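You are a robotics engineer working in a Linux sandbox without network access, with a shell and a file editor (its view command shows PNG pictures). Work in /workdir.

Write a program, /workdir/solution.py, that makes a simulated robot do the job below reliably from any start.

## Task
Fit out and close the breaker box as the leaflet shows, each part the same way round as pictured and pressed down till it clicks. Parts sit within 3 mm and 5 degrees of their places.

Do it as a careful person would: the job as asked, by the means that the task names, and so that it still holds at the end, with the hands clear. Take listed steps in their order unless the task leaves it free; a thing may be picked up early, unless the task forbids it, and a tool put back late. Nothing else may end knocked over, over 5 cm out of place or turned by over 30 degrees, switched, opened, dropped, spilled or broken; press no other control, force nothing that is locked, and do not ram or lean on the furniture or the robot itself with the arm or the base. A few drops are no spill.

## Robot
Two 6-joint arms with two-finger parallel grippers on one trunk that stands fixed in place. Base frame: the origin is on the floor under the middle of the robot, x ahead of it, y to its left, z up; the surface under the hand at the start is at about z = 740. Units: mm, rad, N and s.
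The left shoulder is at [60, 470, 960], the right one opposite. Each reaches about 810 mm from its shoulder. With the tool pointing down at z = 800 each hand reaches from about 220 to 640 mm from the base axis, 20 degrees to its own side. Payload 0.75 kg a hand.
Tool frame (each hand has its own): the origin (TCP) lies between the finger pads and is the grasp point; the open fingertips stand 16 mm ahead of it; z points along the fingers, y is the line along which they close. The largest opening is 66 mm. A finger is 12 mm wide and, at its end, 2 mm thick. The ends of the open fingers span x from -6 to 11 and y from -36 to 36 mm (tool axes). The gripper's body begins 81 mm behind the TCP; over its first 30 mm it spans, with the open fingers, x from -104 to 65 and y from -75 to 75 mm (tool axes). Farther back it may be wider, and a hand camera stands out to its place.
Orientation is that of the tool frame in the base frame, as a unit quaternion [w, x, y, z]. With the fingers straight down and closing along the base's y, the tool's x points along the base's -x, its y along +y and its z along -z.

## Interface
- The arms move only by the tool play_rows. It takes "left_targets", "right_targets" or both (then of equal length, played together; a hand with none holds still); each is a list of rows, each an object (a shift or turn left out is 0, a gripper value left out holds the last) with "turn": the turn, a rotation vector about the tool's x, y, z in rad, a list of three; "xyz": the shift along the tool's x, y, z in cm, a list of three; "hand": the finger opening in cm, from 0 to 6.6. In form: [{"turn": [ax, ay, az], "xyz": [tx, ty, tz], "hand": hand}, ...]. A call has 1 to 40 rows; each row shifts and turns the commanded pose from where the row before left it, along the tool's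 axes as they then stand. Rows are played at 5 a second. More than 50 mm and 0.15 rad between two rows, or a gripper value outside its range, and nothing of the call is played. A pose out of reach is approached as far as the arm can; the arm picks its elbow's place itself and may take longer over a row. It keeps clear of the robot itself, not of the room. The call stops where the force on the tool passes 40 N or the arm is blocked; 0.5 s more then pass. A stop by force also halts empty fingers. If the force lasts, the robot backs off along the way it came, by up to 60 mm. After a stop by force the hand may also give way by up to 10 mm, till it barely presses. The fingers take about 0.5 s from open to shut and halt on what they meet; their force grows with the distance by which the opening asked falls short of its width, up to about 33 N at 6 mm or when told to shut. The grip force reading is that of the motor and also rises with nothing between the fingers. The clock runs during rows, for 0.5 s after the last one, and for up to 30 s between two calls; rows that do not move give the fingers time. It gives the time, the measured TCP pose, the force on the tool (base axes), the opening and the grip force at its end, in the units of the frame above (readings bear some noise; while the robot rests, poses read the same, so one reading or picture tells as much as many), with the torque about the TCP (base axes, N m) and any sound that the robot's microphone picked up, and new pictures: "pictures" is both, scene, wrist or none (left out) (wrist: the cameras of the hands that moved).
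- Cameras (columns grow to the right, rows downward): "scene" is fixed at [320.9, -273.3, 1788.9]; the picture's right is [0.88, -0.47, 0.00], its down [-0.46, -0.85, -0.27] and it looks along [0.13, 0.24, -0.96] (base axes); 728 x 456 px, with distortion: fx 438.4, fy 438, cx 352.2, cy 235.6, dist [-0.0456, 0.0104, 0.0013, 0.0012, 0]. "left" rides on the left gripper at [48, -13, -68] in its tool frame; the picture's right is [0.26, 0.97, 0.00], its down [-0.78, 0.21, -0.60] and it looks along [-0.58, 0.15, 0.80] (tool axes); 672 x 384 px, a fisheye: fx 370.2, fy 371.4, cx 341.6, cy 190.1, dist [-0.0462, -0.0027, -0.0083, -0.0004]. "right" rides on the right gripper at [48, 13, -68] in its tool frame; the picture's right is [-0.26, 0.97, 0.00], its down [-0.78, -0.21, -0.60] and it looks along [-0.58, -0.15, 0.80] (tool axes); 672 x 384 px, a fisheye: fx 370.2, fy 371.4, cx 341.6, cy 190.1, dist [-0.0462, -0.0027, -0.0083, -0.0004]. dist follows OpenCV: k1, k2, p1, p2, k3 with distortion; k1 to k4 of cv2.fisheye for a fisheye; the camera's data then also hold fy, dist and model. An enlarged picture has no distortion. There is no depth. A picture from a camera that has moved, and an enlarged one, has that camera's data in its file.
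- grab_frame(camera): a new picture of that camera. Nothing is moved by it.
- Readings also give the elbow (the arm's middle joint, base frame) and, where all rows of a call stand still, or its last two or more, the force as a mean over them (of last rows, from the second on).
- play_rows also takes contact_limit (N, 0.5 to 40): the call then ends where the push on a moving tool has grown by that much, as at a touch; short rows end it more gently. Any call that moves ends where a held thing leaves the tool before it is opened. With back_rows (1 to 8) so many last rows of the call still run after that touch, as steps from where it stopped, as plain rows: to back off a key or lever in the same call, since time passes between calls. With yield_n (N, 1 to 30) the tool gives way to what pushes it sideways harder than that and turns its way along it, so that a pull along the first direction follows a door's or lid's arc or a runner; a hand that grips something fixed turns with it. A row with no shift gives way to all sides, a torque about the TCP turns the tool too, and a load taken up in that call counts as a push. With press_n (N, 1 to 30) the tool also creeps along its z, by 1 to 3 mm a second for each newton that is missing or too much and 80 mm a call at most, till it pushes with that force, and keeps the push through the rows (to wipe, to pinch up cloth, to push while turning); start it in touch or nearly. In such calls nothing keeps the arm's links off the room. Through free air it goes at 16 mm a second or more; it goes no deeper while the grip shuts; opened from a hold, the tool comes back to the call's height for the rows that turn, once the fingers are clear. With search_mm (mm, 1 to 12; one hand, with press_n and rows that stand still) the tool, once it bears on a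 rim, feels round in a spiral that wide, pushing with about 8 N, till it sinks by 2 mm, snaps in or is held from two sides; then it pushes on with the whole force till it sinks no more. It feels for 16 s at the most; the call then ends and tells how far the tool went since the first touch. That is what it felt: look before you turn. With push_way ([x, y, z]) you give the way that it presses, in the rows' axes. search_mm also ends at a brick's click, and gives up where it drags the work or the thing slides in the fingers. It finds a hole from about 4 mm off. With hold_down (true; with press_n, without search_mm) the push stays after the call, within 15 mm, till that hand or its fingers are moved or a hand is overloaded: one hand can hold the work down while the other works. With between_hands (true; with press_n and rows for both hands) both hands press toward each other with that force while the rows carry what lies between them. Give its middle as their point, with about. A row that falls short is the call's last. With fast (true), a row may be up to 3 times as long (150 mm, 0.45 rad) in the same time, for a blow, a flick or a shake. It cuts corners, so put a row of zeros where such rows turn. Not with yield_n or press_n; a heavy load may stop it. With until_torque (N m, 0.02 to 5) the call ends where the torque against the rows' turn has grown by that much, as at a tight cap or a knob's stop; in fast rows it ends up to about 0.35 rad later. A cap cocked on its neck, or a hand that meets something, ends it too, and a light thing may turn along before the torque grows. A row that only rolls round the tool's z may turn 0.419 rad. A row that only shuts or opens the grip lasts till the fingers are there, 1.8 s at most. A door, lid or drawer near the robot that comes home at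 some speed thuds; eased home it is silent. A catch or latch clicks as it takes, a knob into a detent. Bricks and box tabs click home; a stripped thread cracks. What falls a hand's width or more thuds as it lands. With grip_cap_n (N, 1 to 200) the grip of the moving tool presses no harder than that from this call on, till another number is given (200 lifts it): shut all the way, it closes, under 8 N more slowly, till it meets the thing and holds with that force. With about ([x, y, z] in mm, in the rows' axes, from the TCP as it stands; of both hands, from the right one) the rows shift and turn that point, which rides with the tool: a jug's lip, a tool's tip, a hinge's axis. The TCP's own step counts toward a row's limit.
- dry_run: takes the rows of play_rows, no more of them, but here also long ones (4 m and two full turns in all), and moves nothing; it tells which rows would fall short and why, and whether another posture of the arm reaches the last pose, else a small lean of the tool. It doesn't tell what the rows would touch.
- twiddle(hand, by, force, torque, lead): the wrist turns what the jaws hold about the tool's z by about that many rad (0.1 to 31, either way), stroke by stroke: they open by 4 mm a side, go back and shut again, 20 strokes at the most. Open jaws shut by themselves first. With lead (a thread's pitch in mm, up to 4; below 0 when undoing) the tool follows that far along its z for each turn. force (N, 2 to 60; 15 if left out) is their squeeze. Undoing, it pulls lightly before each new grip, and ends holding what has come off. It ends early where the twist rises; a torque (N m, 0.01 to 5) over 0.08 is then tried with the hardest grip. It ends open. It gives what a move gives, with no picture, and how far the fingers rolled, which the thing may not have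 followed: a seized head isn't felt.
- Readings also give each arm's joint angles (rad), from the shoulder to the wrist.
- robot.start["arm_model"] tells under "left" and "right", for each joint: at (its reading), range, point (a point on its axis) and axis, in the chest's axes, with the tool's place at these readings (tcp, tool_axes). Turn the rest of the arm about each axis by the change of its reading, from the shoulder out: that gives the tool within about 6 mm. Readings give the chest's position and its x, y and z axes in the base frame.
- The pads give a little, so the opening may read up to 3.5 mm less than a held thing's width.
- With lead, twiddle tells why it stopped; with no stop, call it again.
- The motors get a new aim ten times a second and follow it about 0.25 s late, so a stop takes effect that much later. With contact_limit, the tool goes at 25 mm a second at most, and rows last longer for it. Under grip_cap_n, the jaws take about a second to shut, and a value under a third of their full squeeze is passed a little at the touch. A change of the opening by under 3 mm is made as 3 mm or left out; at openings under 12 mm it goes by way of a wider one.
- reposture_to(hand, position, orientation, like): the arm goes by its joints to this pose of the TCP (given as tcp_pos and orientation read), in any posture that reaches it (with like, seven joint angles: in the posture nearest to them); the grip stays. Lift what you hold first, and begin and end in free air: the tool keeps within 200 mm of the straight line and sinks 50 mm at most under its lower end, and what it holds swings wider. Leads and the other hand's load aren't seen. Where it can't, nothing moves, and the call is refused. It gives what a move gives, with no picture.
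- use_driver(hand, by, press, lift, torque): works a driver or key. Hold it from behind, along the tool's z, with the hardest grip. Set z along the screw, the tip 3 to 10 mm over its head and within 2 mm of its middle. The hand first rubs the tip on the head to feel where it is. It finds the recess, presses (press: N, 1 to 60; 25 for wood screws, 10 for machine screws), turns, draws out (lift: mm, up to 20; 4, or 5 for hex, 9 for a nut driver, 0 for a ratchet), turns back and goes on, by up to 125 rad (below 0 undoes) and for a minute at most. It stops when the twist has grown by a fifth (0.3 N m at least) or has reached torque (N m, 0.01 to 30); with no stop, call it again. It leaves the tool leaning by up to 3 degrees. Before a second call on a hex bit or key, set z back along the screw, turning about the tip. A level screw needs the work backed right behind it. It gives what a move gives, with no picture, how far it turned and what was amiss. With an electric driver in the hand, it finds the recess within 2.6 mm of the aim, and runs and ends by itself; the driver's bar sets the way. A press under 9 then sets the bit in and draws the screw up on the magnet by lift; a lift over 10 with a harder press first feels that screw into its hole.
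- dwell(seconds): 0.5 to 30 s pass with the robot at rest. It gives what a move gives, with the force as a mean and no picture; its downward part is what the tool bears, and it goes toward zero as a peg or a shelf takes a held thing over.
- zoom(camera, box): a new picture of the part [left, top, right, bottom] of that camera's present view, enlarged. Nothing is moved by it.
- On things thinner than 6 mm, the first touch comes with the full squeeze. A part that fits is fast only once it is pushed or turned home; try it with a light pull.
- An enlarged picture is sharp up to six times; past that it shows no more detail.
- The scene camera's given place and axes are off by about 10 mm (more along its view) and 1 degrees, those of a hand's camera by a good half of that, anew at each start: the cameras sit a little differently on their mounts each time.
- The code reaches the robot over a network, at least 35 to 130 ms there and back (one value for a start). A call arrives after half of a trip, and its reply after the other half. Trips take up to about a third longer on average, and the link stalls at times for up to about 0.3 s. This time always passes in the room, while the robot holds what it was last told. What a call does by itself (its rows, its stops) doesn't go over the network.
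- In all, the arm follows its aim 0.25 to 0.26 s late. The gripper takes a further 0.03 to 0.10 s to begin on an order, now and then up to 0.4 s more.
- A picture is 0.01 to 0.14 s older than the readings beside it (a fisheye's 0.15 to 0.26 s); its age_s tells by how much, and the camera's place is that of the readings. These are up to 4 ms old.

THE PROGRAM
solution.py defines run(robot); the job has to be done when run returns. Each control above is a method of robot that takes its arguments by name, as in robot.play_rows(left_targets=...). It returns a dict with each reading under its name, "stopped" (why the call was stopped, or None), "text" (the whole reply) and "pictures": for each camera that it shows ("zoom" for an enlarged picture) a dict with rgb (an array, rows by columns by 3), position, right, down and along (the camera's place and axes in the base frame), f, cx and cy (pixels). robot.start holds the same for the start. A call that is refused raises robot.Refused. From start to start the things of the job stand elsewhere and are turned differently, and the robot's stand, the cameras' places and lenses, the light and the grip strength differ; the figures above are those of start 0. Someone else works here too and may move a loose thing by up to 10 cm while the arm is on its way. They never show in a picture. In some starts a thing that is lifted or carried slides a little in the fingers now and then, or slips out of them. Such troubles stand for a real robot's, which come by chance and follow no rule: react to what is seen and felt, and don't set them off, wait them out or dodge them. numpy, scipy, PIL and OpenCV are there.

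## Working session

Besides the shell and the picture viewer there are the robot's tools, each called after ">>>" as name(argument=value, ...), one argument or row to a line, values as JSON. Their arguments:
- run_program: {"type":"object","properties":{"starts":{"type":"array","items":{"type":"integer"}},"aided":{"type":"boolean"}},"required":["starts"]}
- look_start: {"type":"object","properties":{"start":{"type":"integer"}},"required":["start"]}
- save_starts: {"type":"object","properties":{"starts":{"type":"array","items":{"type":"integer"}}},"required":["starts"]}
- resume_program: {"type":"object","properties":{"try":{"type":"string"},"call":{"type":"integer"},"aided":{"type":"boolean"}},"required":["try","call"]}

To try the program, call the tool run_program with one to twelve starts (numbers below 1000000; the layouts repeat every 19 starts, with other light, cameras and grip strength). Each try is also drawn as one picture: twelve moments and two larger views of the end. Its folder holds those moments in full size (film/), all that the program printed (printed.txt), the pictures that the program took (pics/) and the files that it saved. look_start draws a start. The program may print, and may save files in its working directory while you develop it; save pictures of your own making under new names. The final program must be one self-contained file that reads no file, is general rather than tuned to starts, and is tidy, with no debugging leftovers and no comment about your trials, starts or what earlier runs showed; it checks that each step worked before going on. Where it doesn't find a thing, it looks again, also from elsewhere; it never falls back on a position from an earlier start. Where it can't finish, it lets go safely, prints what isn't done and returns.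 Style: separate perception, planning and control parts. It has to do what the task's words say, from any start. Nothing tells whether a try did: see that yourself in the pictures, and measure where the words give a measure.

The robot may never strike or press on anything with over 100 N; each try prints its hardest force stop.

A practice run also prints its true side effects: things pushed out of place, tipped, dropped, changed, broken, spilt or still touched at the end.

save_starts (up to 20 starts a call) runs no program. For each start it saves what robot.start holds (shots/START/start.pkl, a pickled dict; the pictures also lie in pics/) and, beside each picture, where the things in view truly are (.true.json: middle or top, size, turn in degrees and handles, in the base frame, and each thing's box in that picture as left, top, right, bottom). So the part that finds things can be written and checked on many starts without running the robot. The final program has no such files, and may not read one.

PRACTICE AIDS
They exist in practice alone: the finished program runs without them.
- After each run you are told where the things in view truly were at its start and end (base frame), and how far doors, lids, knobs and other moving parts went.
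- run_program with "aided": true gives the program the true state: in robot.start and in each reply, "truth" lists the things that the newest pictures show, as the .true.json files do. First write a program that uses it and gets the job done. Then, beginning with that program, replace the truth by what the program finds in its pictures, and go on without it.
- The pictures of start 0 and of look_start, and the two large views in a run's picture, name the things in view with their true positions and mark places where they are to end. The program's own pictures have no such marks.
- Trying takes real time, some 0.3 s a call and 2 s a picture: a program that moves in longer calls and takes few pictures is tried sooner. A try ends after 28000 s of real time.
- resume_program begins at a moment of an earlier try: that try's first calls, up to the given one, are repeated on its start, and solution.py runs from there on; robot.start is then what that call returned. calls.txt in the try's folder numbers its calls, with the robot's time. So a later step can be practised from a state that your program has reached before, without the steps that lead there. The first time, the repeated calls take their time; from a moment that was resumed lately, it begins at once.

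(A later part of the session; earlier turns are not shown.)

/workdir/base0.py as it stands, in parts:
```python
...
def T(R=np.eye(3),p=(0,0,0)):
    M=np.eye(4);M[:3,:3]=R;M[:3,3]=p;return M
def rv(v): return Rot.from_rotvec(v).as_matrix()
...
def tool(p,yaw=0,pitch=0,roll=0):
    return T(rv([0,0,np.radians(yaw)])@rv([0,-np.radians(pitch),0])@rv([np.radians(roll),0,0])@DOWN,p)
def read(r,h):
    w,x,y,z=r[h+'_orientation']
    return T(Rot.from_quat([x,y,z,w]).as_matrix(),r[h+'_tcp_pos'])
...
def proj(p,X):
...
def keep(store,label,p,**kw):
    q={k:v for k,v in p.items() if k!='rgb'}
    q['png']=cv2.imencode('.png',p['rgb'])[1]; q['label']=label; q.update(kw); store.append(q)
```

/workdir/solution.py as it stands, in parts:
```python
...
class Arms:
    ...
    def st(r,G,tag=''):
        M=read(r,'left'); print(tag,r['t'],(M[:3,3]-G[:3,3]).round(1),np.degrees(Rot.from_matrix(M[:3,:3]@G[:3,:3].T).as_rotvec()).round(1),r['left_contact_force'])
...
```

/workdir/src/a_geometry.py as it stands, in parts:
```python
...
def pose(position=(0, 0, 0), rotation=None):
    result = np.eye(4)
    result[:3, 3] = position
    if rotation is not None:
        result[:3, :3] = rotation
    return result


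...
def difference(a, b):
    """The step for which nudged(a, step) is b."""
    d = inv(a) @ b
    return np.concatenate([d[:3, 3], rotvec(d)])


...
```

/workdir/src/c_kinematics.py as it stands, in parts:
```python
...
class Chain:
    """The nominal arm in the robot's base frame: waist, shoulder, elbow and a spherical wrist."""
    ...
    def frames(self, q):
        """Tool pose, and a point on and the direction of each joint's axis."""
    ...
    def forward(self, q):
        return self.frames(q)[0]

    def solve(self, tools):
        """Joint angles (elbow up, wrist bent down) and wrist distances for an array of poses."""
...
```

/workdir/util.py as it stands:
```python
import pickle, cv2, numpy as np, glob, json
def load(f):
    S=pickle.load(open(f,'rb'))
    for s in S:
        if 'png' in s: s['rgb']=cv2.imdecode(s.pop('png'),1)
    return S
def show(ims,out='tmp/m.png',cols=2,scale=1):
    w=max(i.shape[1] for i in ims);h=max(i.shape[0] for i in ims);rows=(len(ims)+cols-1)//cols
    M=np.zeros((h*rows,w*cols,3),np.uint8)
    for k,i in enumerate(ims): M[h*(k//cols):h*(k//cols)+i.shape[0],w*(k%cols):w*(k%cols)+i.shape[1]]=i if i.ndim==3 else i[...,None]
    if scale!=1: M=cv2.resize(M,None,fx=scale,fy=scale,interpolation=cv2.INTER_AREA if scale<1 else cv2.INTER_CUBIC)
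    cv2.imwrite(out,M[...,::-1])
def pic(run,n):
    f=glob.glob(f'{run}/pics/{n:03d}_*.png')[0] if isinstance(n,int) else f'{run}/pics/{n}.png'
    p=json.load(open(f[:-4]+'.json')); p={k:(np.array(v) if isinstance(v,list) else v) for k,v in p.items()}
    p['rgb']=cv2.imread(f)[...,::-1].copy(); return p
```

```bash
cd /workdir; R=$(ls -d runs/* | tail -1); grep -v '^right_\|^chest' $R/log.txt | sed 's/ w 6.*//; s/left t //; s/cmd \[[^]]*\] err//'; python3 - <<EOF
from util import *
S=load('$R/survey.pkl')
show([s['rgb'] for s in S[:4]],cols=2)
EOF
```

```text
right t 2.4  [ 0.5  0.5 -1.6] [ 0.6  0.3 -0.1] F [8.2, 2.0, 2.0]
4.7  [-1.4  2.7  0. ] [0.  0.4 0.3] F [-8.3, 11.1, 3.0]
dwell 6.3 [-0.6  1.5  0.5] [-0.2  0.3  0.2] [-9.6, 12.2, 3.0]
dwell 7.8 [-0.6  1.5  0.5] [-0.2  0.3  0.2] [-9.1, 12.5, 1.8]
dwell 9.4 [-0.6  1.5  0.5] [-0.2  0.3  0.2] [-9.3, 12.7, 2.1]
zero1 10.2 [-0.6  1.5  0.5] [-0.2  0.3  0.2] [-8.9, 12.5, 2.4]
zero1 11.0 [-0.6  1.5  0.5] [-0.2  0.3  0.2] [-9.2, 11.7, 2.0]
zero1 11.8 [-0.6  1.5  0.5] [-0.2  0.3  0.2] [-9.8, 11.9, 1.8]
zero1 12.6 [-0.6  1.5  0.5] [-0.2  0.3  0.2] [-9.5, 11.5, 2.6]
zero8 14.8 [-0.6  1.5  0.5] [-0.2  0.3  0.2] [-10.0, 12.2, 2.4]
zero8 16.9 [-0.6  1.5  0.5] [-0.2  0.3  0.2] [-9.5, 11.9, 2.0]
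[1, 0, 0]
17.7  [-1.8  1.7 -0.1] [-0.1  0.3  0.2] F [-9.0, 12.8, 2.2]
  zero1 18.5 [-1.8  1.7 -0.1] [-0.1  0.3  0.2] [-10.4, 12.0, 1.7]
  zero1 19.3 [-1.8  1.7 -0.1] [-0.1  0.3  0.2] [-9.8, 12.1, 2.7]
[1, 0, 0]
20.1  [-2.   0.1  0.4] [-0.2  0.3  0.3] F [-10.0, 12.4, 1.7]
  zero1 20.9 [-2.   0.1  0.4] [-0.2  0.3  0.3] [-10.1, 12.7, 2.0]
  zero1 21.7 [-1.9  0.1  0.4] [-0.2  0.3  0.3] [-10.4, 12.1, 0.8]
[-1, 0, 0]
22.4  [-1.   0.1  0.4] [-0.2  0.3  0.3] F [-6.7, 10.6, 2.5]
  zero1 23.2 [-0.9  0.1  0.4] [-0.2  0.3  0.3] [-7.1, 9.8, 1.5]
  zero1 24.0 [-0.9  0.1  0.4] [-0.2  0.3  0.3] [-6.7, 9.4, 1.1]
[0, 1, 0]
24.8  [-0.9 -0.9  0.4] [-0.2  0.3  0.3] F [-0.5, 0.6, 1.9]
  zero1 25.6 [-0.9 -0.9  0.4] [-0.2  0.3  0.3] [-0.9, 0.6, 2.5]
  zero1 26.4 [-0.9 -0.9  0.4] [-0.2  0.3  0.3] [0.3, 1.0, 1.2]
[0, -2, 0]
27.2  [-0.3  1.   0.8] [-0.3  0.2  0.3] F [-9.6, 13.6, 0.4]
  zero1 28.0 [-0.3  1.   0.8] [-0.3  0.2  0.3] [-8.5, 14.2, 1.7]
  zero1 28.8 [-0.3  1.   0.8] [-0.3  0.2  0.3] [-9.0, 13.3, 1.4]
[0, 0, 1]
29.5  [-0.4  1.4 -0.3] [-0.1  0.3  0.3] F [-8.2, 11.6, 1.0]
  zero1 30.3 [-0.4  1.4 -0.3] [-0.1  0.3  0.3] [-8.0, 12.4, 0.2]
  zero1 31.1 [-0.4  1.4 -0.3] [-0.1  0.3  0.3] [-8.5, 11.3, 0.5]
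[0, 0, -1]
31.9  [0.  0.9 1.5] [-0.2  0.2  0.3] F [-10.0, 12.7, 1.2]
  zero1 32.7 [0.  0.9 1.5] [-0.2  0.2  0.3] [-10.6, 13.3, 1.2]
  zero1 33.5 [0.  0.9 1.5] [-0.2  0.2  0.3] [-9.5, 13.8, 1.1]
[0, 0, -3]
34.3  [-0.2  0.7  3.2] [-0.1  0.3  0.3] F [-5.0, 8.4, 1.9]
  zero1 35.0 [-0.2  0.6  3.1] [-0.2  0.3  0.3] [-5.5, 7.9, 2.9]
  zero1 35.8 [-0.2  0.6  3.1] [-0.2  0.3  0.3] [-5.7, 6.8, 2.9]
[3, 0, 0]
36.6  [-1.9 -0.7  1.6] [-0.1  0.2  0.1] F [-9.7, 12.4, 2.7]
  zero1 37.4 [-1.8 -0.7  1.7] [-0.1  0.2  0.1] [-10.5, 13.1, 1.6]
  zero1 38.2 [-1.8 -0.7  1.7] [-0.1  0.2  0.1] [-10.0, 12.7, 2.0]
[0, 0, -10]
39.0  [-1.6 -1.8  4.2] [-0.4  0.2  0.1] F [-4.0, 3.9, 3.1]
  zero1 39.8 [-1.6 -1.8  4.3] [-0.4  0.2  0.1] [-3.4, 3.8, 3.4]
  zero1 40.6 [-1.6 -1.8  4.3] [-0.4  0.2  0.1] [-3.2, 3.6, 3.6]
[0, 0, 10]
41.4  [-2.1 -0.5 -6.2] [ 0.1  0.4 -0.1] F [1.3, -0.5, -2.5]
  zero1 42.1 [-2.2 -0.4 -6.3] [ 0.3  0.4 -0. ] [1.8, -2.0, -2.5]
  zero1 42.9 [-2.2 -0.4 -6.3] [ 0.3  0.4 -0. ] [1.7, -0.9, -1.2]
slow descents
43.9  [-0.2 -2.6  5.6] [-0.6 -0.   0. ] F [-0.8, 0.5, 3.5]
44.9  [ -2.9   1.6 -16.1] [0.9 0.9 0.1] F [0.6, -1.9, -5.8]
47.5  [-0.5 -2.2  5.6] [-0.4  0.1  0.1] F [-2.1, 3.4, 3.0]
50.1  [ -3.2   1.7 -17. ] [ 1.1  1.2 -0. ] F [1.0, -2.8, -6.3]
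dither
50.9  [-1.9  0.5 -3.3] [0.1 0.3 0. ] F [-8.9, 12.3, 0.2]
dither 53.7 [-0.8 -0.9  1. ] [-0.1  0.1  0.1] [-7.3, 9.0, 0.7]
54.5  [-2.2 -1.8 -0.9] [-0.2  0.2 -0.1] F [-11.8, 14.7, 0.1]
dither 57.2 [-0.6 -1.  -1.4] [-0.   0.4  0.1] [-3.2, 4.4, -0.3]
58.0  [-2.  -0.9  1.4] [-0.1  0.2 -0. ] F [-13.0, 16.9, 1.6]
dither 60.8 [-1.4 -1.8 -0.6] [-0.1  0.3 -0. ] [0.9, -2.1, 0.7]
61.6  [ -2.6   0.2 -15.6] [0.9 1.3 0.2] F [15.3, -18.1, -4.7]
dither 64.4 [-0.8  1.1 -9.7] [0.5 0.9 0.3] [6.3, -7.1, -2.7]
65.3  [ -1.3   0.4 -14.1] [0.8 1.2 0.1] F [14.6, -17.9, -5.1]
dither 68.1 [ -0.4   0.4 -11.3] [0.6 0.9 0.1] [12.8, -14.2, -4.2]
68.9  [ -3.4   1.  -18.6] [1.2 1.4 0. ] F [0.1, -1.2, -6.5]
dither 71.7 [ -1.    1.1 -10.5] [0.5 0.9 0.3] [2.2, -3.2, -2.9]
back t: 72.4
left_tcp_pos: [541.7, 52.1, 839.3]
left_orientation: [0.293, -0.001, 0.956, 0.005]
left_contact_force: [2.9, -3.0, -3.5]
left_mean force: [2.58, -3.24, -3.16]
left_moment: [-0.05, -0.04, -0.05]
left_gripper_width: 65.9
left_grasp_force: 0.0
left_joint angles: [0.848, 0.913, 0.0, 0.969, -0.56, 0.929, 1.114]
left_elbow: [241.1, 265.0, 1096.0]
left joints allow a turn about the tool's z of: [4.189, -1.92]
74.8  [  4.4  -6.  -15.3] [3.  1.8 2.7] F [7.1, -9.7, -4.4]
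76.1  [  3.9  -5.7 -15.6] [3.1 1.6 2.7] F [7.1, -10.1, -4.2] w 0.0 None
79.4  [  4.3  -5.5 -14.8] [3.  1.6 2.7] F [6.3, -5.9, -4.4] w 30.1 None
82.3  [  4.9  -5.3 -14.7] [2.7 1.9 2.8] F [4.9, -5.8, -5.2] w 30.1 None
```

View /workdir/tmp/m.png

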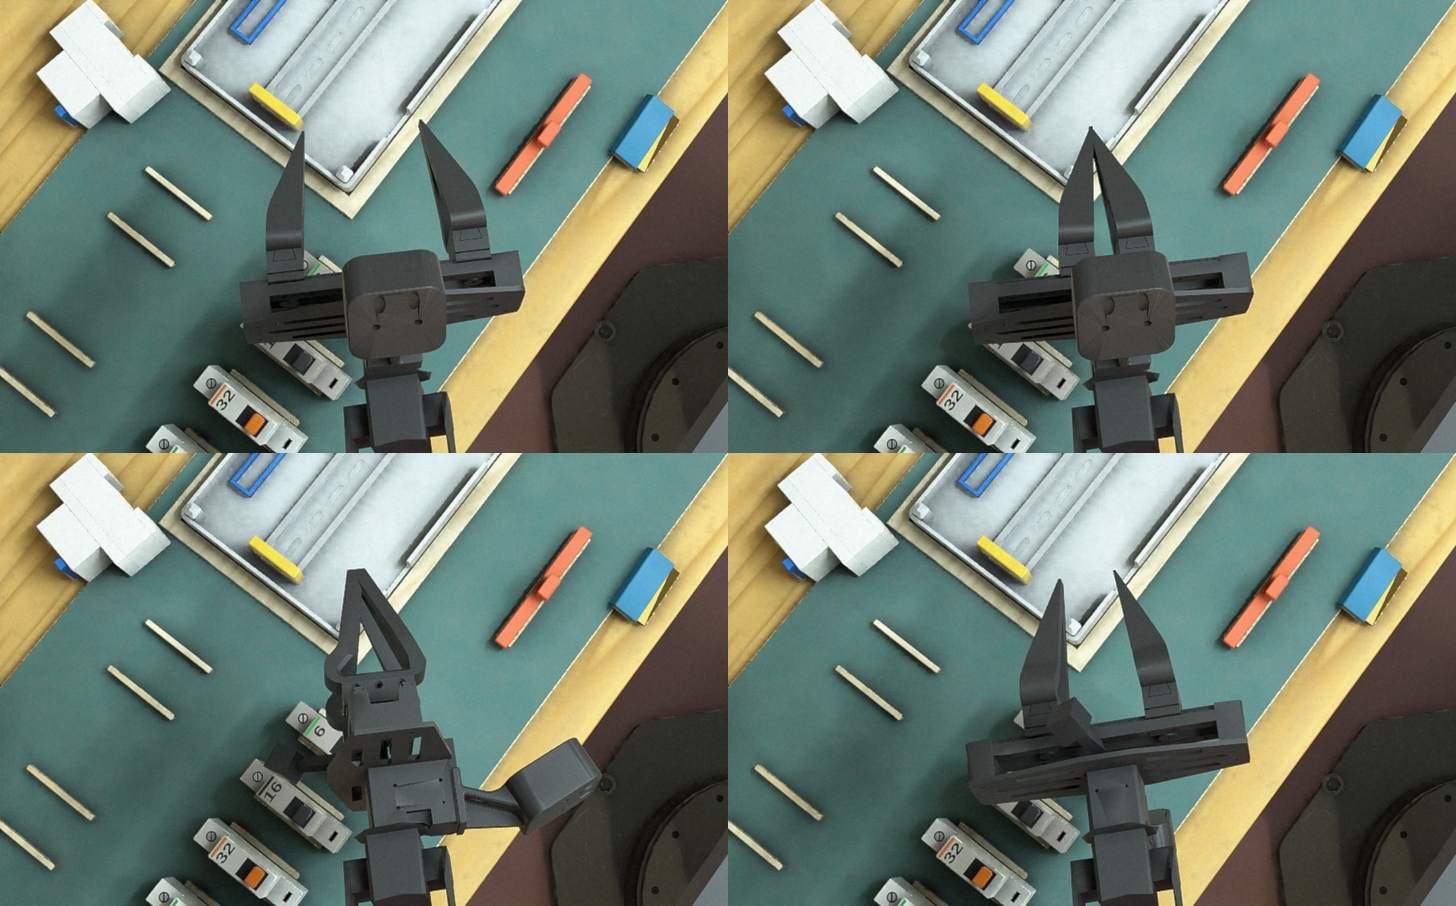

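```bash
cd /workdir
cat src/a_geometry.py src/c_kinematics.py base0.py > solution.py; cat >> solution.py <<'EOF'
def run(robot):
    S=[]; L=[]; st=robot.start; rng=np.random.default_rng(1)
    b=np.array([t for t in st['truth'] if t['name']=='breaker box board'][0]['centre'])
    ch={h:Chain(st['arm_model'][h],pose(st['chest position'])) for h in('left','right')}
    qc={h:np.array(st['arm_model'][h]['at'])[Chain.USED] for h in ch}
    def go(h,q,hand=None):
        c=ch[h]
        for n in range(1,41):
            P=[c.forward(qc[h]+(q-qc[h])*i/n) for i in range(n+1)]
            D=[difference(a,b) for a,b in zip(P,P[1:])]
            if all(np.linalg.norm(d[:3])<35 and np.linalg.norm(d[3:])<0.13 for d in D) and abs(q-qc[h]).max()/n<0.15: break
        rows=[{'xyz':list(d[:3]/10),'turn':list(d[3:])} for d in D]+[{'xyz':[0,0,0]}]*2
        if hand is not None: rows[0]['hand']=hand/10
        r=robot.play_rows(**{h+'_targets':rows}); qc[h]=q
        r={k:v for k,v in r.items() if k not in('pictures','truth')}; r['h']=h; r['qc']=q; L.append(r); return r
    park={'left':tool([200,700,1000],yaw=50),'right':tool([200,-700,1000],yaw=-50)}
    for h in ch: go(h,ch[h].solve(park[h])[0])
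    sc=robot.grab_frame(camera='scene')['pictures']['scene']; keep(S,'scene',sc,truth=st['truth'],arm_model=st['arm_model'],chest=st['chest position'])
    def z(label,P,w):
        u,v=proj(sc,P)[0]; w=min(w,364); h=w*456/728
        u=np.clip(u,w,728-w); v=np.clip(v,h,456-h)
        keep(S,label,robot.zoom(camera='scene',box=[int(u-w),int(v-h),int(u+w),int(v+h)])['pictures']['zoom'],at=P)
    for y in(-290,0,290):
        P=b+[0,y,0]; z('tile',P,400*sc['f']/np.linalg.norm(P-sc['position']))
    P=b+[55,0,10]; z('base',P,230*sc['f']/np.linalg.norm(P-sc['position']))
    for d in([15,60,10],[15,-60,10],[95,60,10],[95,-60,10]): z('basepart',b+d,60)
    for t in st['truth']:
        if 'box' not in t['name']: z(t['name'],np.array(t['centre']),110 if 'cover' in t['name'] else 60)
    for h,sg in(('left',1),('right',-1)):
        k=0
        go(h,ch[h].solve(tool([b[0]-80,b[1]+sg*50,950]))[0])
        while k<26:
            if k<16: p=b+[rng.uniform(-90,80),rng.uniform(-80,80),rng.uniform(95,150)]
            else: p=b+[rng.uniform(-130,110),sg*rng.uniform(100,350),rng.uniform(135,170)]
            if k==15: p[2]=b[2]+160
            az=np.degrees(np.arctan2(p[1]-sg*470,p[0]-60))
            G=tool(p,yaw=az+rng.uniform(-40,40),pitch=rng.uniform(-10,45))@T(rv([0,0,rng.uniform(-1,1)]))
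            q,reach=ch[h].solve(G)
            if reach>590 or q[4]<0.4: continue
            k+=1
            r=go(h,q,hand=[66,66,45,25][k%4])
            keep(S,h,robot.zoom(camera=h,box=[75,0,615,200])['pictures']['zoom'],reading=r)
            if k%3==0:
                for j in range(3): go(h,q+rng.normal(size=6)*0.012)
        go(h,ch[h].solve(tool([b[0]-80,b[1]+sg*250,1000]))[0])
        go(h,ch[h].solve(park[h])[0])
    pickle.dump(S,open('survey.pkl','wb')); pickle.dump(L,open('log.pkl','wb'))
EOF
```

```text
(no output)
```

>>> run_program(
  starts=[0,9,14],
  aided=true,
)

```text
start 0: the program ran to its end; ended at 262 s after 184 calls; force stops 0; side effects: none; picture: runs/008_start0/film.png
truly, at the start (base frame, mm): neutral bar middle [430.0, -235.0, 763.0], turned -90.0 degrees; earth bar middle [430.0, -330.0, 763.0], turned -90.0 degrees; cable entry middle [353.0, -189.0, 755.0], turned -87.0 degrees; cable entry middle [368.0, -280.0, 757.0], turned -90.0 degrees; red-lever main switch middle [662.0, 293.0, 764.0], turned 0.0 degrees; blue-lever safety switch middle [642.0, 190.0, 766.0], turned 5.0 degrees; orange-lever breaker middle [425.0, 250.0, 783.0], turned -90.0 degrees; black-lever breaker middle [425.0, 350.0, 783.0], turned -90.0 degrees; black-lever breaker middle [425.0, 200.0, 783.0], turned -90.0 degrees; green-lever breaker middle [425.0, 300.0, 783.0], turned -90.0 degrees; green-lever breaker middle [425.0, 150.0, 783.0], turned -90.0 degrees; comb busbar middle [389.0, -89.0, 755.0], turned 6.0 degrees; front cover middle [560.0, -310.0, 778.0], turned -90.0 degrees; blanking plate middle [434.0, -187.0, 754.0], turned 91.0 degrees; blanking plate middle [368.0, -405.0, 754.0], turned -90.0 degrees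; breaker box board middle [490.0, -30.0, 748.0], turned -90.0 degrees
truly, at the end (base frame, mm): neutral bar middle [430.0, -235.0, 763.0], turned -90.0 degrees; earth bar middle [430.0, -330.0, 763.0], turned -90.0 degrees; cable entry middle [353.0, -189.0, 755.0], turned -87.0 degrees; cable entry middle [368.0, -280.0, 757.0], turned -90.0 degrees; red-lever main switch middle [662.0, 293.0, 764.0], turned 0.0 degrees; blue-lever safety switch middle [642.0, 190.0, 766.0], turned 5.0 degrees; orange-lever breaker middle [425.0, 250.0, 783.0], turned -90.0 degrees; black-lever breaker middle [425.0, 350.0, 783.0], turned -90.0 degrees; black-lever breaker middle [425.0, 200.0, 783.0], turned -90.0 degrees; green-lever breaker middle [425.0, 300.0, 783.0], turned -90.0 degrees; green-lever breaker middle [425.0, 150.0, 783.0], turned -90.0 degrees; comb busbar middle [389.0, -89.0, 755.0], turned 6.0 degrees; front cover middle [560.0, -310.0, 778.0], turned -90.0 degrees; blanking plate middle [434.0, -187.0, 754.0], turned 91.0 degrees; blanking plate middle [368.0, -405.0, 754.0], turned -90.0 degrees; brown carton left bottom flap middle [383.0, -925.0, 748.0], turned to 0.0 degrees (shut 90.0, open 0.0)
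truly, parts that move: brown carton left bottom flap turns from 90 (shut) to 0 (open) degrees: 0 at the start, 0 to 0 on the way, 0 at the end

start 9: the program ran to its end; ended at 239 s after 184 calls; force stops 1, the hardest at 40 N; side effects: none; picture: runs/008_start9/film.png
truly, at the start (base frame, mm): neutral bar middle [466.0, -137.0, 754.0], turned -16.0 degrees; earth bar middle [480.0, -280.0, 763.0], turned -90.0 degrees; cable entry middle [367.0, -78.0, 747.0], turned 84.0 degrees; cable entry middle [410.0, -253.0, 755.0], turned 151.0 degrees; red-lever main switch middle [689.0, 369.0, 766.0], turned -9.0 degrees; blue-lever safety switch middle [683.0, 236.0, 766.0], turned -12.0 degrees; orange-lever breaker middle [475.0, 300.0, 783.0], turned -90.0 degrees; black-lever breaker middle [475.0, 400.0, 783.0], turned -90.0 degrees; black-lever breaker middle [475.0, 250.0, 783.0], turned -90.0 degrees; green-lever breaker middle [475.0, 350.0, 783.0], turned -90.0 degrees; green-lever breaker middle [475.0, 200.0, 783.0], turned -90.0 degrees; comb busbar middle [428.0, 20.0, 763.0], turned -90.0 degrees; front cover middle [668.0, -272.0, 778.0], turned -95.0 degrees; blanking plate middle [418.0, -305.0, 754.0], turned -90.0 degrees; blanking plate middle [407.0, -401.0, 751.0], turned -147.0 degrees; breaker box board middle [540.0, 20.0, 748.0], turned -90.0 degrees
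truly, at the end (base frame, mm): neutral bar middle [466.0, -137.0, 754.0], turned -16.0 degrees; earth bar middle [480.0, -280.0, 763.0], turned -90.0 degrees; cable entry middle [367.0, -78.0, 747.0], turned 84.0 degrees; cable entry middle [410.0, -253.0, 755.0], turned 151.0 degrees; red-lever main switch middle [689.0, 369.0, 766.0], turned -9.0 degrees; blue-lever safety switch middle [683.0, 236.0, 766.0], turned -12.0 degrees; orange-lever breaker middle [475.0, 300.0, 783.0], turned -90.0 degrees; black-lever breaker middle [475.0, 400.0, 783.0], turned -90.0 degrees; black-lever breaker middle [475.0, 250.0, 783.0], turned -90.0 degrees; green-lever breaker middle [475.0, 350.0, 783.0], turned -90.0 degrees; green-lever breaker middle [475.0, 200.0, 783.0], turned -90.0 degrees; comb busbar middle [428.0, 20.0, 763.0], turned -90.0 degrees; front cover middle [668.0, -272.0, 778.0], turned -95.0 degrees; blanking plate middle [418.0, -305.0, 754.0], turned -90.0 degrees; blanking plate middle [407.0, -401.0, 751.0], turned -147.0 degrees; laundry tub middle [550.0, 605.0, 775.0], turned 180.0 degrees
truly, parts that move: brown carton left bottom flap turns from 90 (shut) to 0 (open) degrees: 0 at the start, 0 to 0 on the way, 0 at the end

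start 14: the program ran to its end; ended at 268 s after 184 calls; force stops 0; side effects: none; picture: runs/008_start14/film.png
truly, at the start (base frame, mm): neutral bar middle [380.0, -235.0, 763.0], turned -90.0 degrees; earth bar middle [328.0, -182.0, 754.0], turned -9.0 degrees; cable entry middle [282.0, -81.0, 755.0], turned -51.0 degrees; cable entry middle [318.0, -280.0, 757.0], turned -90.0 degrees; red-lever main switch middle [578.0, 316.0, 766.0], turned 21.0 degrees; blue-lever safety switch middle [588.0, 162.0, 766.0], turned 7.0 degrees; orange-lever breaker middle [375.0, 250.0, 783.0], turned -90.0 degrees; black-lever breaker middle [375.0, 350.0, 783.0], turned -90.0 degrees; black-lever breaker middle [375.0, 200.0, 783.0], turned -90.0 degrees; green-lever breaker middle [375.0, 300.0, 783.0], turned -90.0 degrees; green-lever breaker middle [375.0, 150.0, 783.0], turned -90.0 degrees; comb busbar middle [328.0, -30.0, 763.0], turned -90.0 degrees; front cover middle [510.0, -310.0, 778.0], turned -90.0 degrees; blanking plate middle [318.0, -355.0, 754.0], turned -90.0 degrees; blanking plate middle [343.0, -425.0, 754.0], turned 134.0 degrees; breaker box board middle [440.0, -30.0, 748.0], turned -90.0 degrees
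truly, at the end (base frame, mm): neutral bar middle [380.0, -235.0, 763.0], turned -90.0 degrees; earth bar middle [328.0, -182.0, 754.0], turned -9.0 degrees; cable entry middle [282.0, -81.0, 755.0], turned -51.0 degrees; cable entry middle [318.0, -280.0, 757.0], turned -90.0 degrees; red-lever main switch middle [578.0, 316.0, 766.0], turned 21.0 degrees; blue-lever safety switch middle [588.0, 162.0, 766.0], turned 7.0 degrees; orange-lever breaker middle [375.0, 250.0, 783.0], turned -90.0 degrees; black-lever breaker middle [375.0, 350.0, 783.0], turned -90.0 degrees; black-lever breaker middle [375.0, 200.0, 783.0], turned -90.0 degrees; green-lever breaker middle [375.0, 300.0, 783.0], turned -90.0 degrees; green-lever breaker middle [375.0, 150.0, 783.0], turned -90.0 degrees; comb busbar middle [328.0, -30.0, 763.0], turned -90.0 degrees; front cover middle [510.0, -310.0, 778.0], turned -90.0 degrees; blanking plate middle [318.0, -355.0, 754.0], turned -90.0 degrees; blanking plate middle [343.0, -425.0, 754.0], turned 134.0 degrees; brown carton left bottom flap middle [333.0, -925.0, 748.0], turned to 0.0 degrees (shut 90.0, open 0.0)
truly, parts that move: brown carton left bottom flap turns from 90 (shut) to 0 (open) degrees: 0 at the start, 0 to 0 on the way, 0 at the end
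```

```bash
cd /workdir; python3 -c "import matplotlib; print(matplotlib.__version__)"; python3 -c "import numba" ; pip list 2>/dev/null | head -30; cat src/a_geometry.py src/c_kinematics.py > lib.py; python3 - <<'EOF'
from lib import *
from util import *
np.set_printoptions(precision=3,suppress=True,linewidth=150)
for s in (0,9,14):
    S=load(f'runs/008_start{s}/survey.pkl'); L=pickle.load(open(f'runs/008_start{s}/log.pkl','rb'))
    print(set(r['stopped'] for r in L), set(k for r in L for k in r if not k.startswith(('left_','right_'))))
    for h in('left','right'):
        c=Chain(S[0]['arm_model'][h],pose(S[0]['chest']))
        E=[];Tq=[]
        for r in L:
            if r['h']!=h: continue
            q=np.array(r[h+'_joint angles'])[c.USED]; T,P,A=c.frames(q)
            tau=np.cross(A,T[:3,3]-P)@np.array(r[h+'_mean force'])/1000+A@np.array(r[h+'_moment'])
            E.append(r['qc']-q);Tq.append(-tau)
        E=np.array(E);Tq=np.array(Tq)
        fits=[np.polyfit(E[:,j],Tq[:,j],1) for j in range(6)]
        print(s,h,'kp',np.array([f[0] for f in fits]),'off',np.array([f[1] for f in fits]),'res',np.array([np.std(Tq[:,j]-np.polyval(fits[j],E[:,j])) for j in range(6)]))
EOF
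```

```text
{None} {"right joints allow a turn about the tool's z of", 'chest position', "left joints allow a turn about the tool's z of", 'h', 'text', 'stopped', 't', 'qc', 'chest axes'}
0 left kp [32.815  2.017 21.045  3.475 95.383  0.385] off [ 0.016 -0.54  -0.036 -0.005 -0.011 -0.006] res [0.529 1.248 3.15  0.13  2.364 0.043]
0 right kp [ -3.345  41.611 122.221  -2.884  17.57   -1.35 ] off [ 0.016 -0.202 -0.686 -0.034  0.33  -0.003] res [0.517 1.059 2.45  0.16  1.876 0.056]
{None, 'stopped in row 8 (right hand): the force on the tool passed its limit at 40 N (the readings are from after the stop); the commanded pose is now the measured one'} {"right joints allow a turn about the tool's z of", 'chest position', 'right hand out of reach, approached as far as the arm can', "left joints allow a turn about the tool's z of", 'stops so far', 'stopped in row 8 (right hand)', 'h', 'text', 'stopped', 't', 'qc', 'chest axes'}
9 left kp [ 58.074   3.685 160.488   4.599  56.553  -0.684] off [-0.09  -0.906 -0.181  0.023  0.358  0.005] res [0.681 1.001 2.842 0.142 2.386 0.061]Traceback (most recent call last):
  File "<string>", line 1, in <module>
    import matplotlib; print(matplotlib.__version__)
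    ^^^^^^^^^^^^^^^^^
ModuleNotFoundError: No module named 'matplotlib'
Traceback (most recent call last):
  File "<string>", line 1, in <module>
    import numba
ModuleNotFoundError: No module named 'numba'
Traceback (most recent call last):
  File "<stdin>", line 13, in <module>
KeyError: 'right_mean force'
```

```bash
cd /workdir; ls -la --time-style=full-iso runs/008_start*/log.pkl | cut -c30-; cat >> util.py <<'EOF'
def scatter(x,y,title='',c=None,size=(330,240)):
    W,H=size; im=np.full((H,W,3),255,np.uint8); x=np.asarray(x,float);y=np.asarray(y,float)
    x0,x1,y0,y1=x.min(),x.max()+1e-9,y.min(),y.max()+1e-9
    u=10+(x-x0)/(x1-x0)*(W-20); v=H-22-(y-y0)/(y1-y0)*(H-44)
    if y0<0<y1: vv=int(H-22+y0/(y1-y0)*(H-44)); cv2.line(im,(0,vv),(W,vv),(200,200,200))
    cols=[(220,0,0),(0,0,220),(0,160,0),(0,0,0),(200,120,0),(150,0,150)]
    for i in range(len(x)): cv2.circle(im,(int(u[i]),int(v[i])),2,cols[int(c[i])%6] if c is not None else cols[3],-1)
    cv2.putText(im,f'{title} y[{y0:.3g},{y1:.3g}]',(4,13),0,0.42,(0,0,0)); cv2.putText(im,f'x[{x0:.3g},{x1:.3g}]',(4,H-5),0,0.42,(0,0,0)); im[:,-1]=0; im[-1]=0
    return im
EOF
python3 - <<'EOF'
from lib import *
from util import *
np.set_printoptions(precision=3,suppress=True,linewidth=150)
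ims=[]
for s in (0,14,9):
    S=load(f'runs/008_start{s}/survey.pkl'); L=pickle.load(open(f'runs/008_start{s}/log.pkl','rb'))
    for h in('left','right'):
        c=Chain(S[0]['arm_model'][h],pose(S[0]['chest']))
        E=[];G=[];D=[];prev=None
        for r in L:
            if r['h']!=h: continue
            q=np.array(r[h+'_joint angles'])[c.USED]; T,P,A=c.frames(q)
            if r['stopped']: print(prev,r['qc'],q,T[:3,3],c.solve(T)[1],r[h+'_contact_force']); break
            # gravity: masses along links
            pts=[(P[1]+P[2])/2,(P[2]+P[3])/2,P[3]+T[:3,2]*90-T[:3,0]*10]; m=[0.8,0.85,0.75]; first=[0,0,1,2,2,2]
            g=np.array([sum(m[k]*9.81*np.cross(A[j],pts[k]-P[j])[2]/1000 for k in range(first[j],3)) for j in range(6)])
            if prev is not None: E.append(r['qc']-q);G.append(g);D.append(q-prev)
            prev=q
        E,G,D=map(np.array,(E,G,D))
        if s==9 and h=='right': continue
        for j in range(6): ims.append(scatter(G[:,j] if j else G[:,1],E[:,j]*1000,f'{s}{h[0]} j{j}',np.where(abs(D[:,j])<0.002,2,D[:,j]<0),size=(260,200)))
show(ims,cols=6)
EOF
```

```text
18 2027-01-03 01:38:35.381068111 +0000 runs/008_start0/log.pkl
41 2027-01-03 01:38:40.075104453 +0000 runs/008_start14/log.pkl
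87 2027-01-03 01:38:17.107105484 +0000 runs/008_start9/log.pkl
[0.831 1.044 0.234 0.003 1.862 0.827] [ 0.813  0.929  0.913 -0.114  0.645 -0.053] [ 0.817  1.19   0.108 -0.044  1.525  0.3  ] [512.714  -0.552 907.787] 605.3311930361868 [17.6, 19.6, 4.0]
```

View /workdir/tmp/m.png

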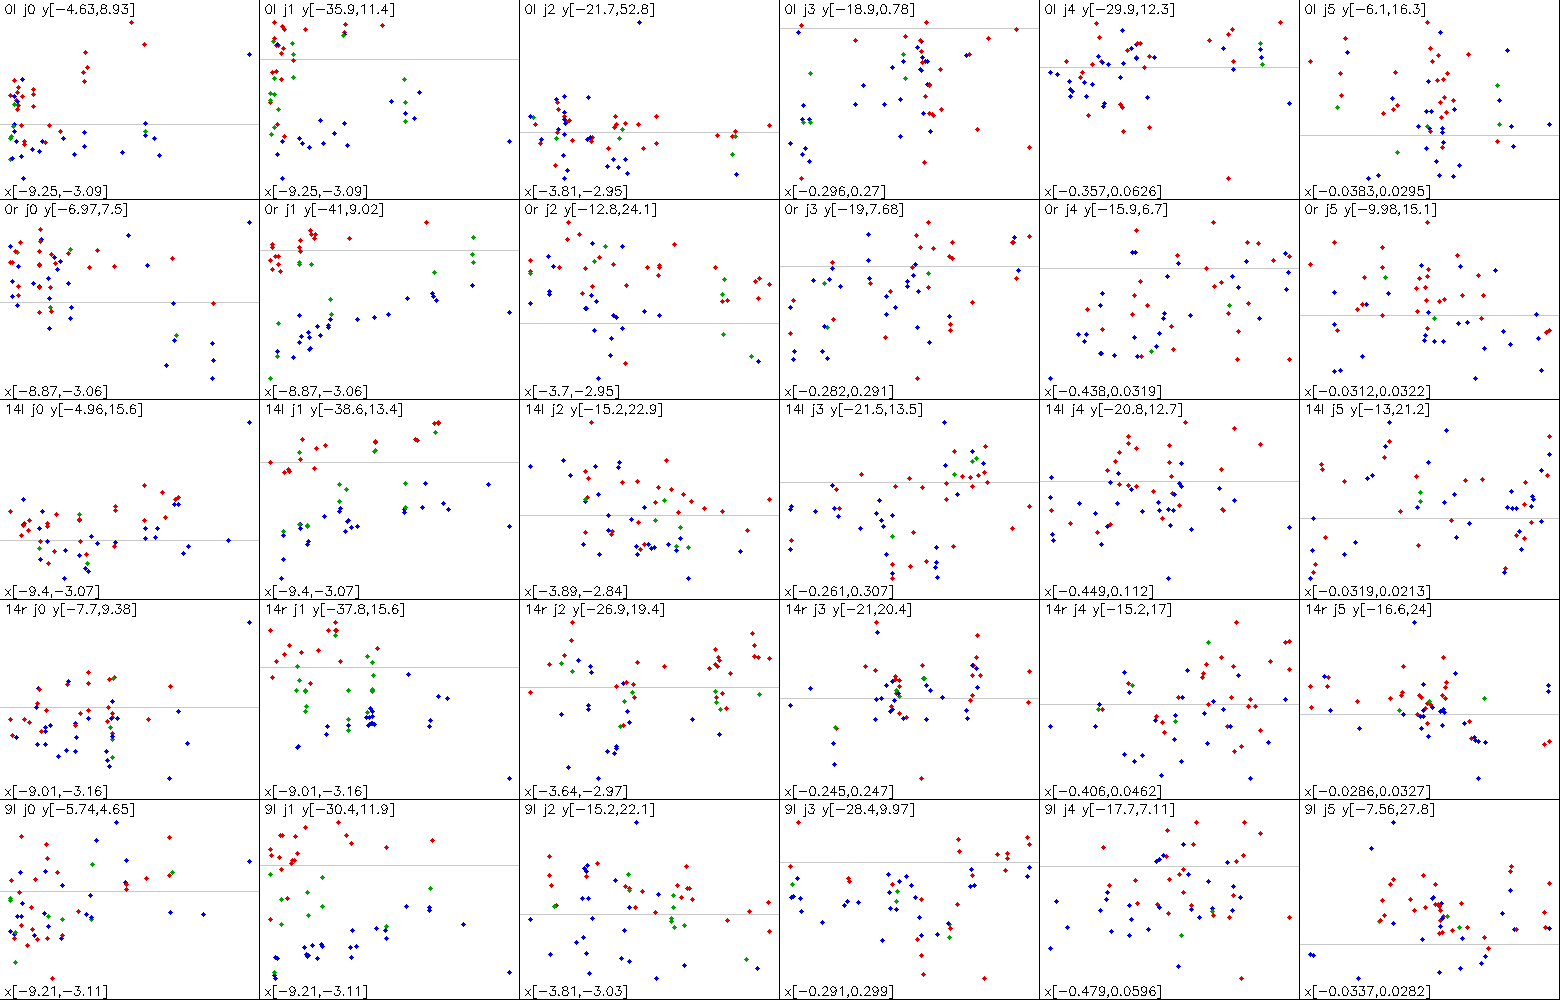

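```bash
cd /workdir; cat > fitfric.py <<'EOF'
from lib import *
from util import *
from scipy.optimize import least_squares
from base0 import read
np.set_printoptions(precision=2,suppress=True,linewidth=150)
ims=[]
for s in (0,14,9):
    S=load(f'runs/008_start{s}/survey.pkl'); L=pickle.load(open(f'runs/008_start{s}/log.pkl','rb'))
    for h in('left','right'):
        if s==9 and h=='right': continue
        c=Chain(S[0]['arm_model'][h],pose(S[0]['chest']))
        Q=[];C=[];G=[];D=[];prev=None;W=[];J=[];N=[]
        for r in L:
            if r['h']!=h: continue
            q=np.array(r[h+'_joint angles'])[c.USED]; T,P,A=c.frames(q); N.append(difference(T,read(r,h)))
            pts=[(P[1]+P[2])/2,(P[2]+P[3])/2,P[3]+T[:3,2]*90-T[:3,0]*10]; m=[0.8,0.85,0.75]; first=[0,0,1,2,2,2]
            g=np.array([sum(m[k]*9.81*np.cross(A[j],pts[k]-P[j])[2]/1000 for k in range(first[j],3)) for j in range(6)])
            if prev is not None: Q.append(q);C.append(c.forward(r['qc']));G.append(g);D.append(q-prev);W.append(np.r_[r[h+'_mean force'],r[h+'_moment']]);J.append(np.c_[np.cross(A,T[:3,3]-P)/1000,A])
            prev=q
        Q,C,G,D,W,J=map(np.array,(Q,C,G,D,W,J))
        def res(x,ret=False):
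            E=c.solve(pose(x[:3],rot(x[3:]/1000))@C)[0]-Q; out=[];co=[]
            for j in range(6):
                m=abs(D[:,j])>0.0025; s_=np.sign(D[m,j])
                A=np.c_[s_,G[m,j],s_*abs(G[m,j])] if j in(1,2,3,4) else s_[:,None]
                k=np.linalg.lstsq(A,E[m,j]*1000,rcond=None)[0]; out.append(E[m,j]*1000-A@k);co.append((k,out[-1].std()))
            return (E,co) if ret else np.concatenate(out)
        x=least_squares(res,np.zeros(6),loss='soft_l1').x; E,co=res(x,True); print(s,h,x,'fk-read',np.std(N,0)*[1,1,1,57,57,57]); print('   ',*[f'{k} {e:.1f} |' for k,e in co])
        for j in range(6): ims.append(scatter(np.arange(len(E)),E[:,j]*1000,f'{s}{h[0]} j{j}',np.where(abs(D[:,j])<0.002,2,D[:,j]<0),size=(260,200)))
show(ims,cols=6)
EOF
python3 fitfric.py
```

```text
0 left [ 12.5  -18.96   6.02 -18.31 -11.66  -0.76] fk-read [0.31 0.34 0.31 0.07 0.06 0.06]
    [1.91] 2.3 | [3.99 2.36 1.34] 6.1 | [ 41.66   4.7  -10.38] 10.8 | [ 1.21 17.69  0.95] 2.6 | [ 1.79 -8.37 -2.26] 7.1 | [3.05] 3.6 |
0 right [ 16.46  17.72   5.68  15.39 -13.6   -3.67] fk-read [0.3  0.36 0.34 0.06 0.07 0.07]
    [1.12] 2.6 | [5.1  2.64 1.36] 2.7 | [12.15  2.95 -1.55] 4.1 | [ 2.17 18.96 -7.9 ] 3.4 | [ 2.09  2.78 -0.93] 3.8 | [2.76] 4.3 |
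14 left [ 12.72 -19.84   8.22 -19.32 -11.9    0.07] fk-read [0.34 0.32 0.31 0.06 0.07 0.07]
    [0.99] 2.5 | [6.3  3.02 0.91] 3.3 | [ 43.09   3.24 -11.84] 5.8 | [  2.09  15.8  -15.71] 4.5 | [ 3.79 -3.23 -2.63] 4.5 | [-0.28] 6.2 |
14 right [ 18.06  15.52   4.62  15.44 -18.33   2.73] fk-read [0.29 0.31 0.29 0.07 0.06 0.06]
    [1.42] 2.3 | [13.85  2.83  0.16] 5.1 | [22.44  3.39 -4.05] 8.3 | [ 2.58 21.09 -0.61] 3.6 | [  5.19  13.61 -15.43] 5.9 | [2.64] 5.3 |
9 left [ 13.69 -17.08   6.24 -16.78 -13.44  -2.86] fk-read [0.37 0.3  0.36 0.07 0.07 0.07]
    [0.18] 2.2 | [4.3  2.32 1.41] 2.9 | [7.81 4.34 0.  ] 5.5 | [ 1.3  10.94  9.21] 4.0 | [ 2.59 -3.17  1.11] 4.5 | [2.38] 4.2 |
```

```bash
cd /workdir; python3 - <<'EOF'
from lib import *
from util import *
np.set_printoptions(precision=0,suppress=True,linewidth=170)
s=14;h='left'
S=load(f'runs/008_start{s}/survey.pkl'); L=pickle.load(open(f'runs/008_start{s}/log.pkl','rb'))
c=Chain(S[0]['arm_model'][h],pose(S[0]['chest']))
L=[r for r in L if r['h']==h]
Q=np.array([np.array(r[h+'_joint angles'])[c.USED] for r in L])
print('quant',(100*abs(np.exp(2j*np.pi*Q/(2*np.pi/4096)).mean(0))))
f=lambda v:' '.join(f'{x:5.0f}' for x in v)
for k in range(1,26):
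    r=L[k];q=Q[k];T,P,A=c.frames(q)
    tau=np.cross(A,T[:3,3]-P)@np.array(r[h+'_mean force'])/1000; t2=A@np.array(r[h+'_moment'])
    print(f(np.clip((r['qc']-L[k-1]['qc'])*1000,-99,99)),'|',f((r['qc']-q)*1000),'|',f(-100*tau[:3]),'|',f(-100*t2[3:]))
EOF
```

```text
quant [20. 20. 14. 26.  9. 14.]
   99    99   -99     0    99    99 |    -1    -2    12    -7    -6    -0 |   -18  -201  -426 |   -10    20    -2
  -99    99    99   -80   -99   -99 |     4     8     8   -10   -10     3 |   -12   198   132 |   -11   -29    -6
   45    99   -99    77    99   -99 |     2    -4    13    -1    -6    -4 |     3  -239  -464 |    10    31    -1
   77   -48    38    99   -99   -99 |     1   -39    23     7   -21    -7 |    29  -149    59 |     6    -2     2
  -33   -23    -2    -5     3     3 |     2   -32    11     2    -6     3 |    29   112   461 |     9   -20     2
   58     9    -2    30     5     5 |     2   -23     4     1    -8     3 |     2  -114    94 |    13   -36     3
  -32    -6     7   -23   -22   -16 |     5   -24    -4    -3    -4     5 |    52    86   438 |   -11   -31    -2
  -61   -99    99   -99   -99    99 |     1   -22     7    -9    -5     8 |     9   -53   331 |    -9   -29    -8
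  -99    99   -99    99    99   -99 |    -0     1    10     1   -11    -8 |  -106   -59  -328 |    12    32    10
   99   -99    99   -99    99    99 |     3   -16    -2    -8     8     9 |   -26   -76   316 |   -11    34    -3
    1     3   -12   -13     2    -6 |     3   -13    -9    -6     1     4 |    18  -246  -154 |   -11    15    -6
    2     6    -8    16    12     2 |     3    -7    -7    -2    -3     6 |    19  -234  -226 |     9    27     3
  -13    -0    23     8   -19   -14 |    -2    -7     8    -6    -9     3 |   -41    50   193 |     6   -14     1
  -45    99   -99    99    84   -99 |    -1     6     2    -1    -5    -1 |   -27  -115  -392 |    11    25     5
   19    99   -99    61    67    99 |     1    -2     5     1    -2     2 |   -16  -149  -411 |    11    17     4
  -36   -99    99    99   -99   -99 |    -2   -21    -4    -1    -0     2 |    76   -59   368 |    11   -34     7
    0     0    -9     6   -12     8 |    -1   -21    -4     5   -10    -4 |    36  -289  -126 |    -4   -26    -5
   18   -18   -21     2    43   -20 |    -0   -22   -10     5     2    -3 |     3  -381  -167 |     9    30     5
  -33    25    20   -13   -35    18 |     2     3    12     7   -14    -4 |    18    94   -47 |   -10   -24    -8
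  -81   -99    99   -99   -99    99 |    -5   -18    -5    -4     1    -1 |   -64  -106   305 |   -11   -31    -9
   31    99   -99    99    99   -99 |     3    -3    14     2    -9    -5 |  -109  -130  -383 |    12    31     6
   61   -99    99   -39   -99   -99 |     2   -28     9     4   -13   -12 |    98  -144   285 |   -12   -34   -11
   11    -3    -8     3     8     8 |    -3   -26     4    13    -6   -11 |    61  -204   176 |    -9   -24    -8
   13     5     0    -4    -9    -7 |     2   -21     4    -4   -11     2 |    46  -161    94 |    13   -27    12
  -24    -0   -13    11    -6   -15 |    -0   -21    -7    -0    -4     6 |   -20  -259  -133 |     2   -18     1
```

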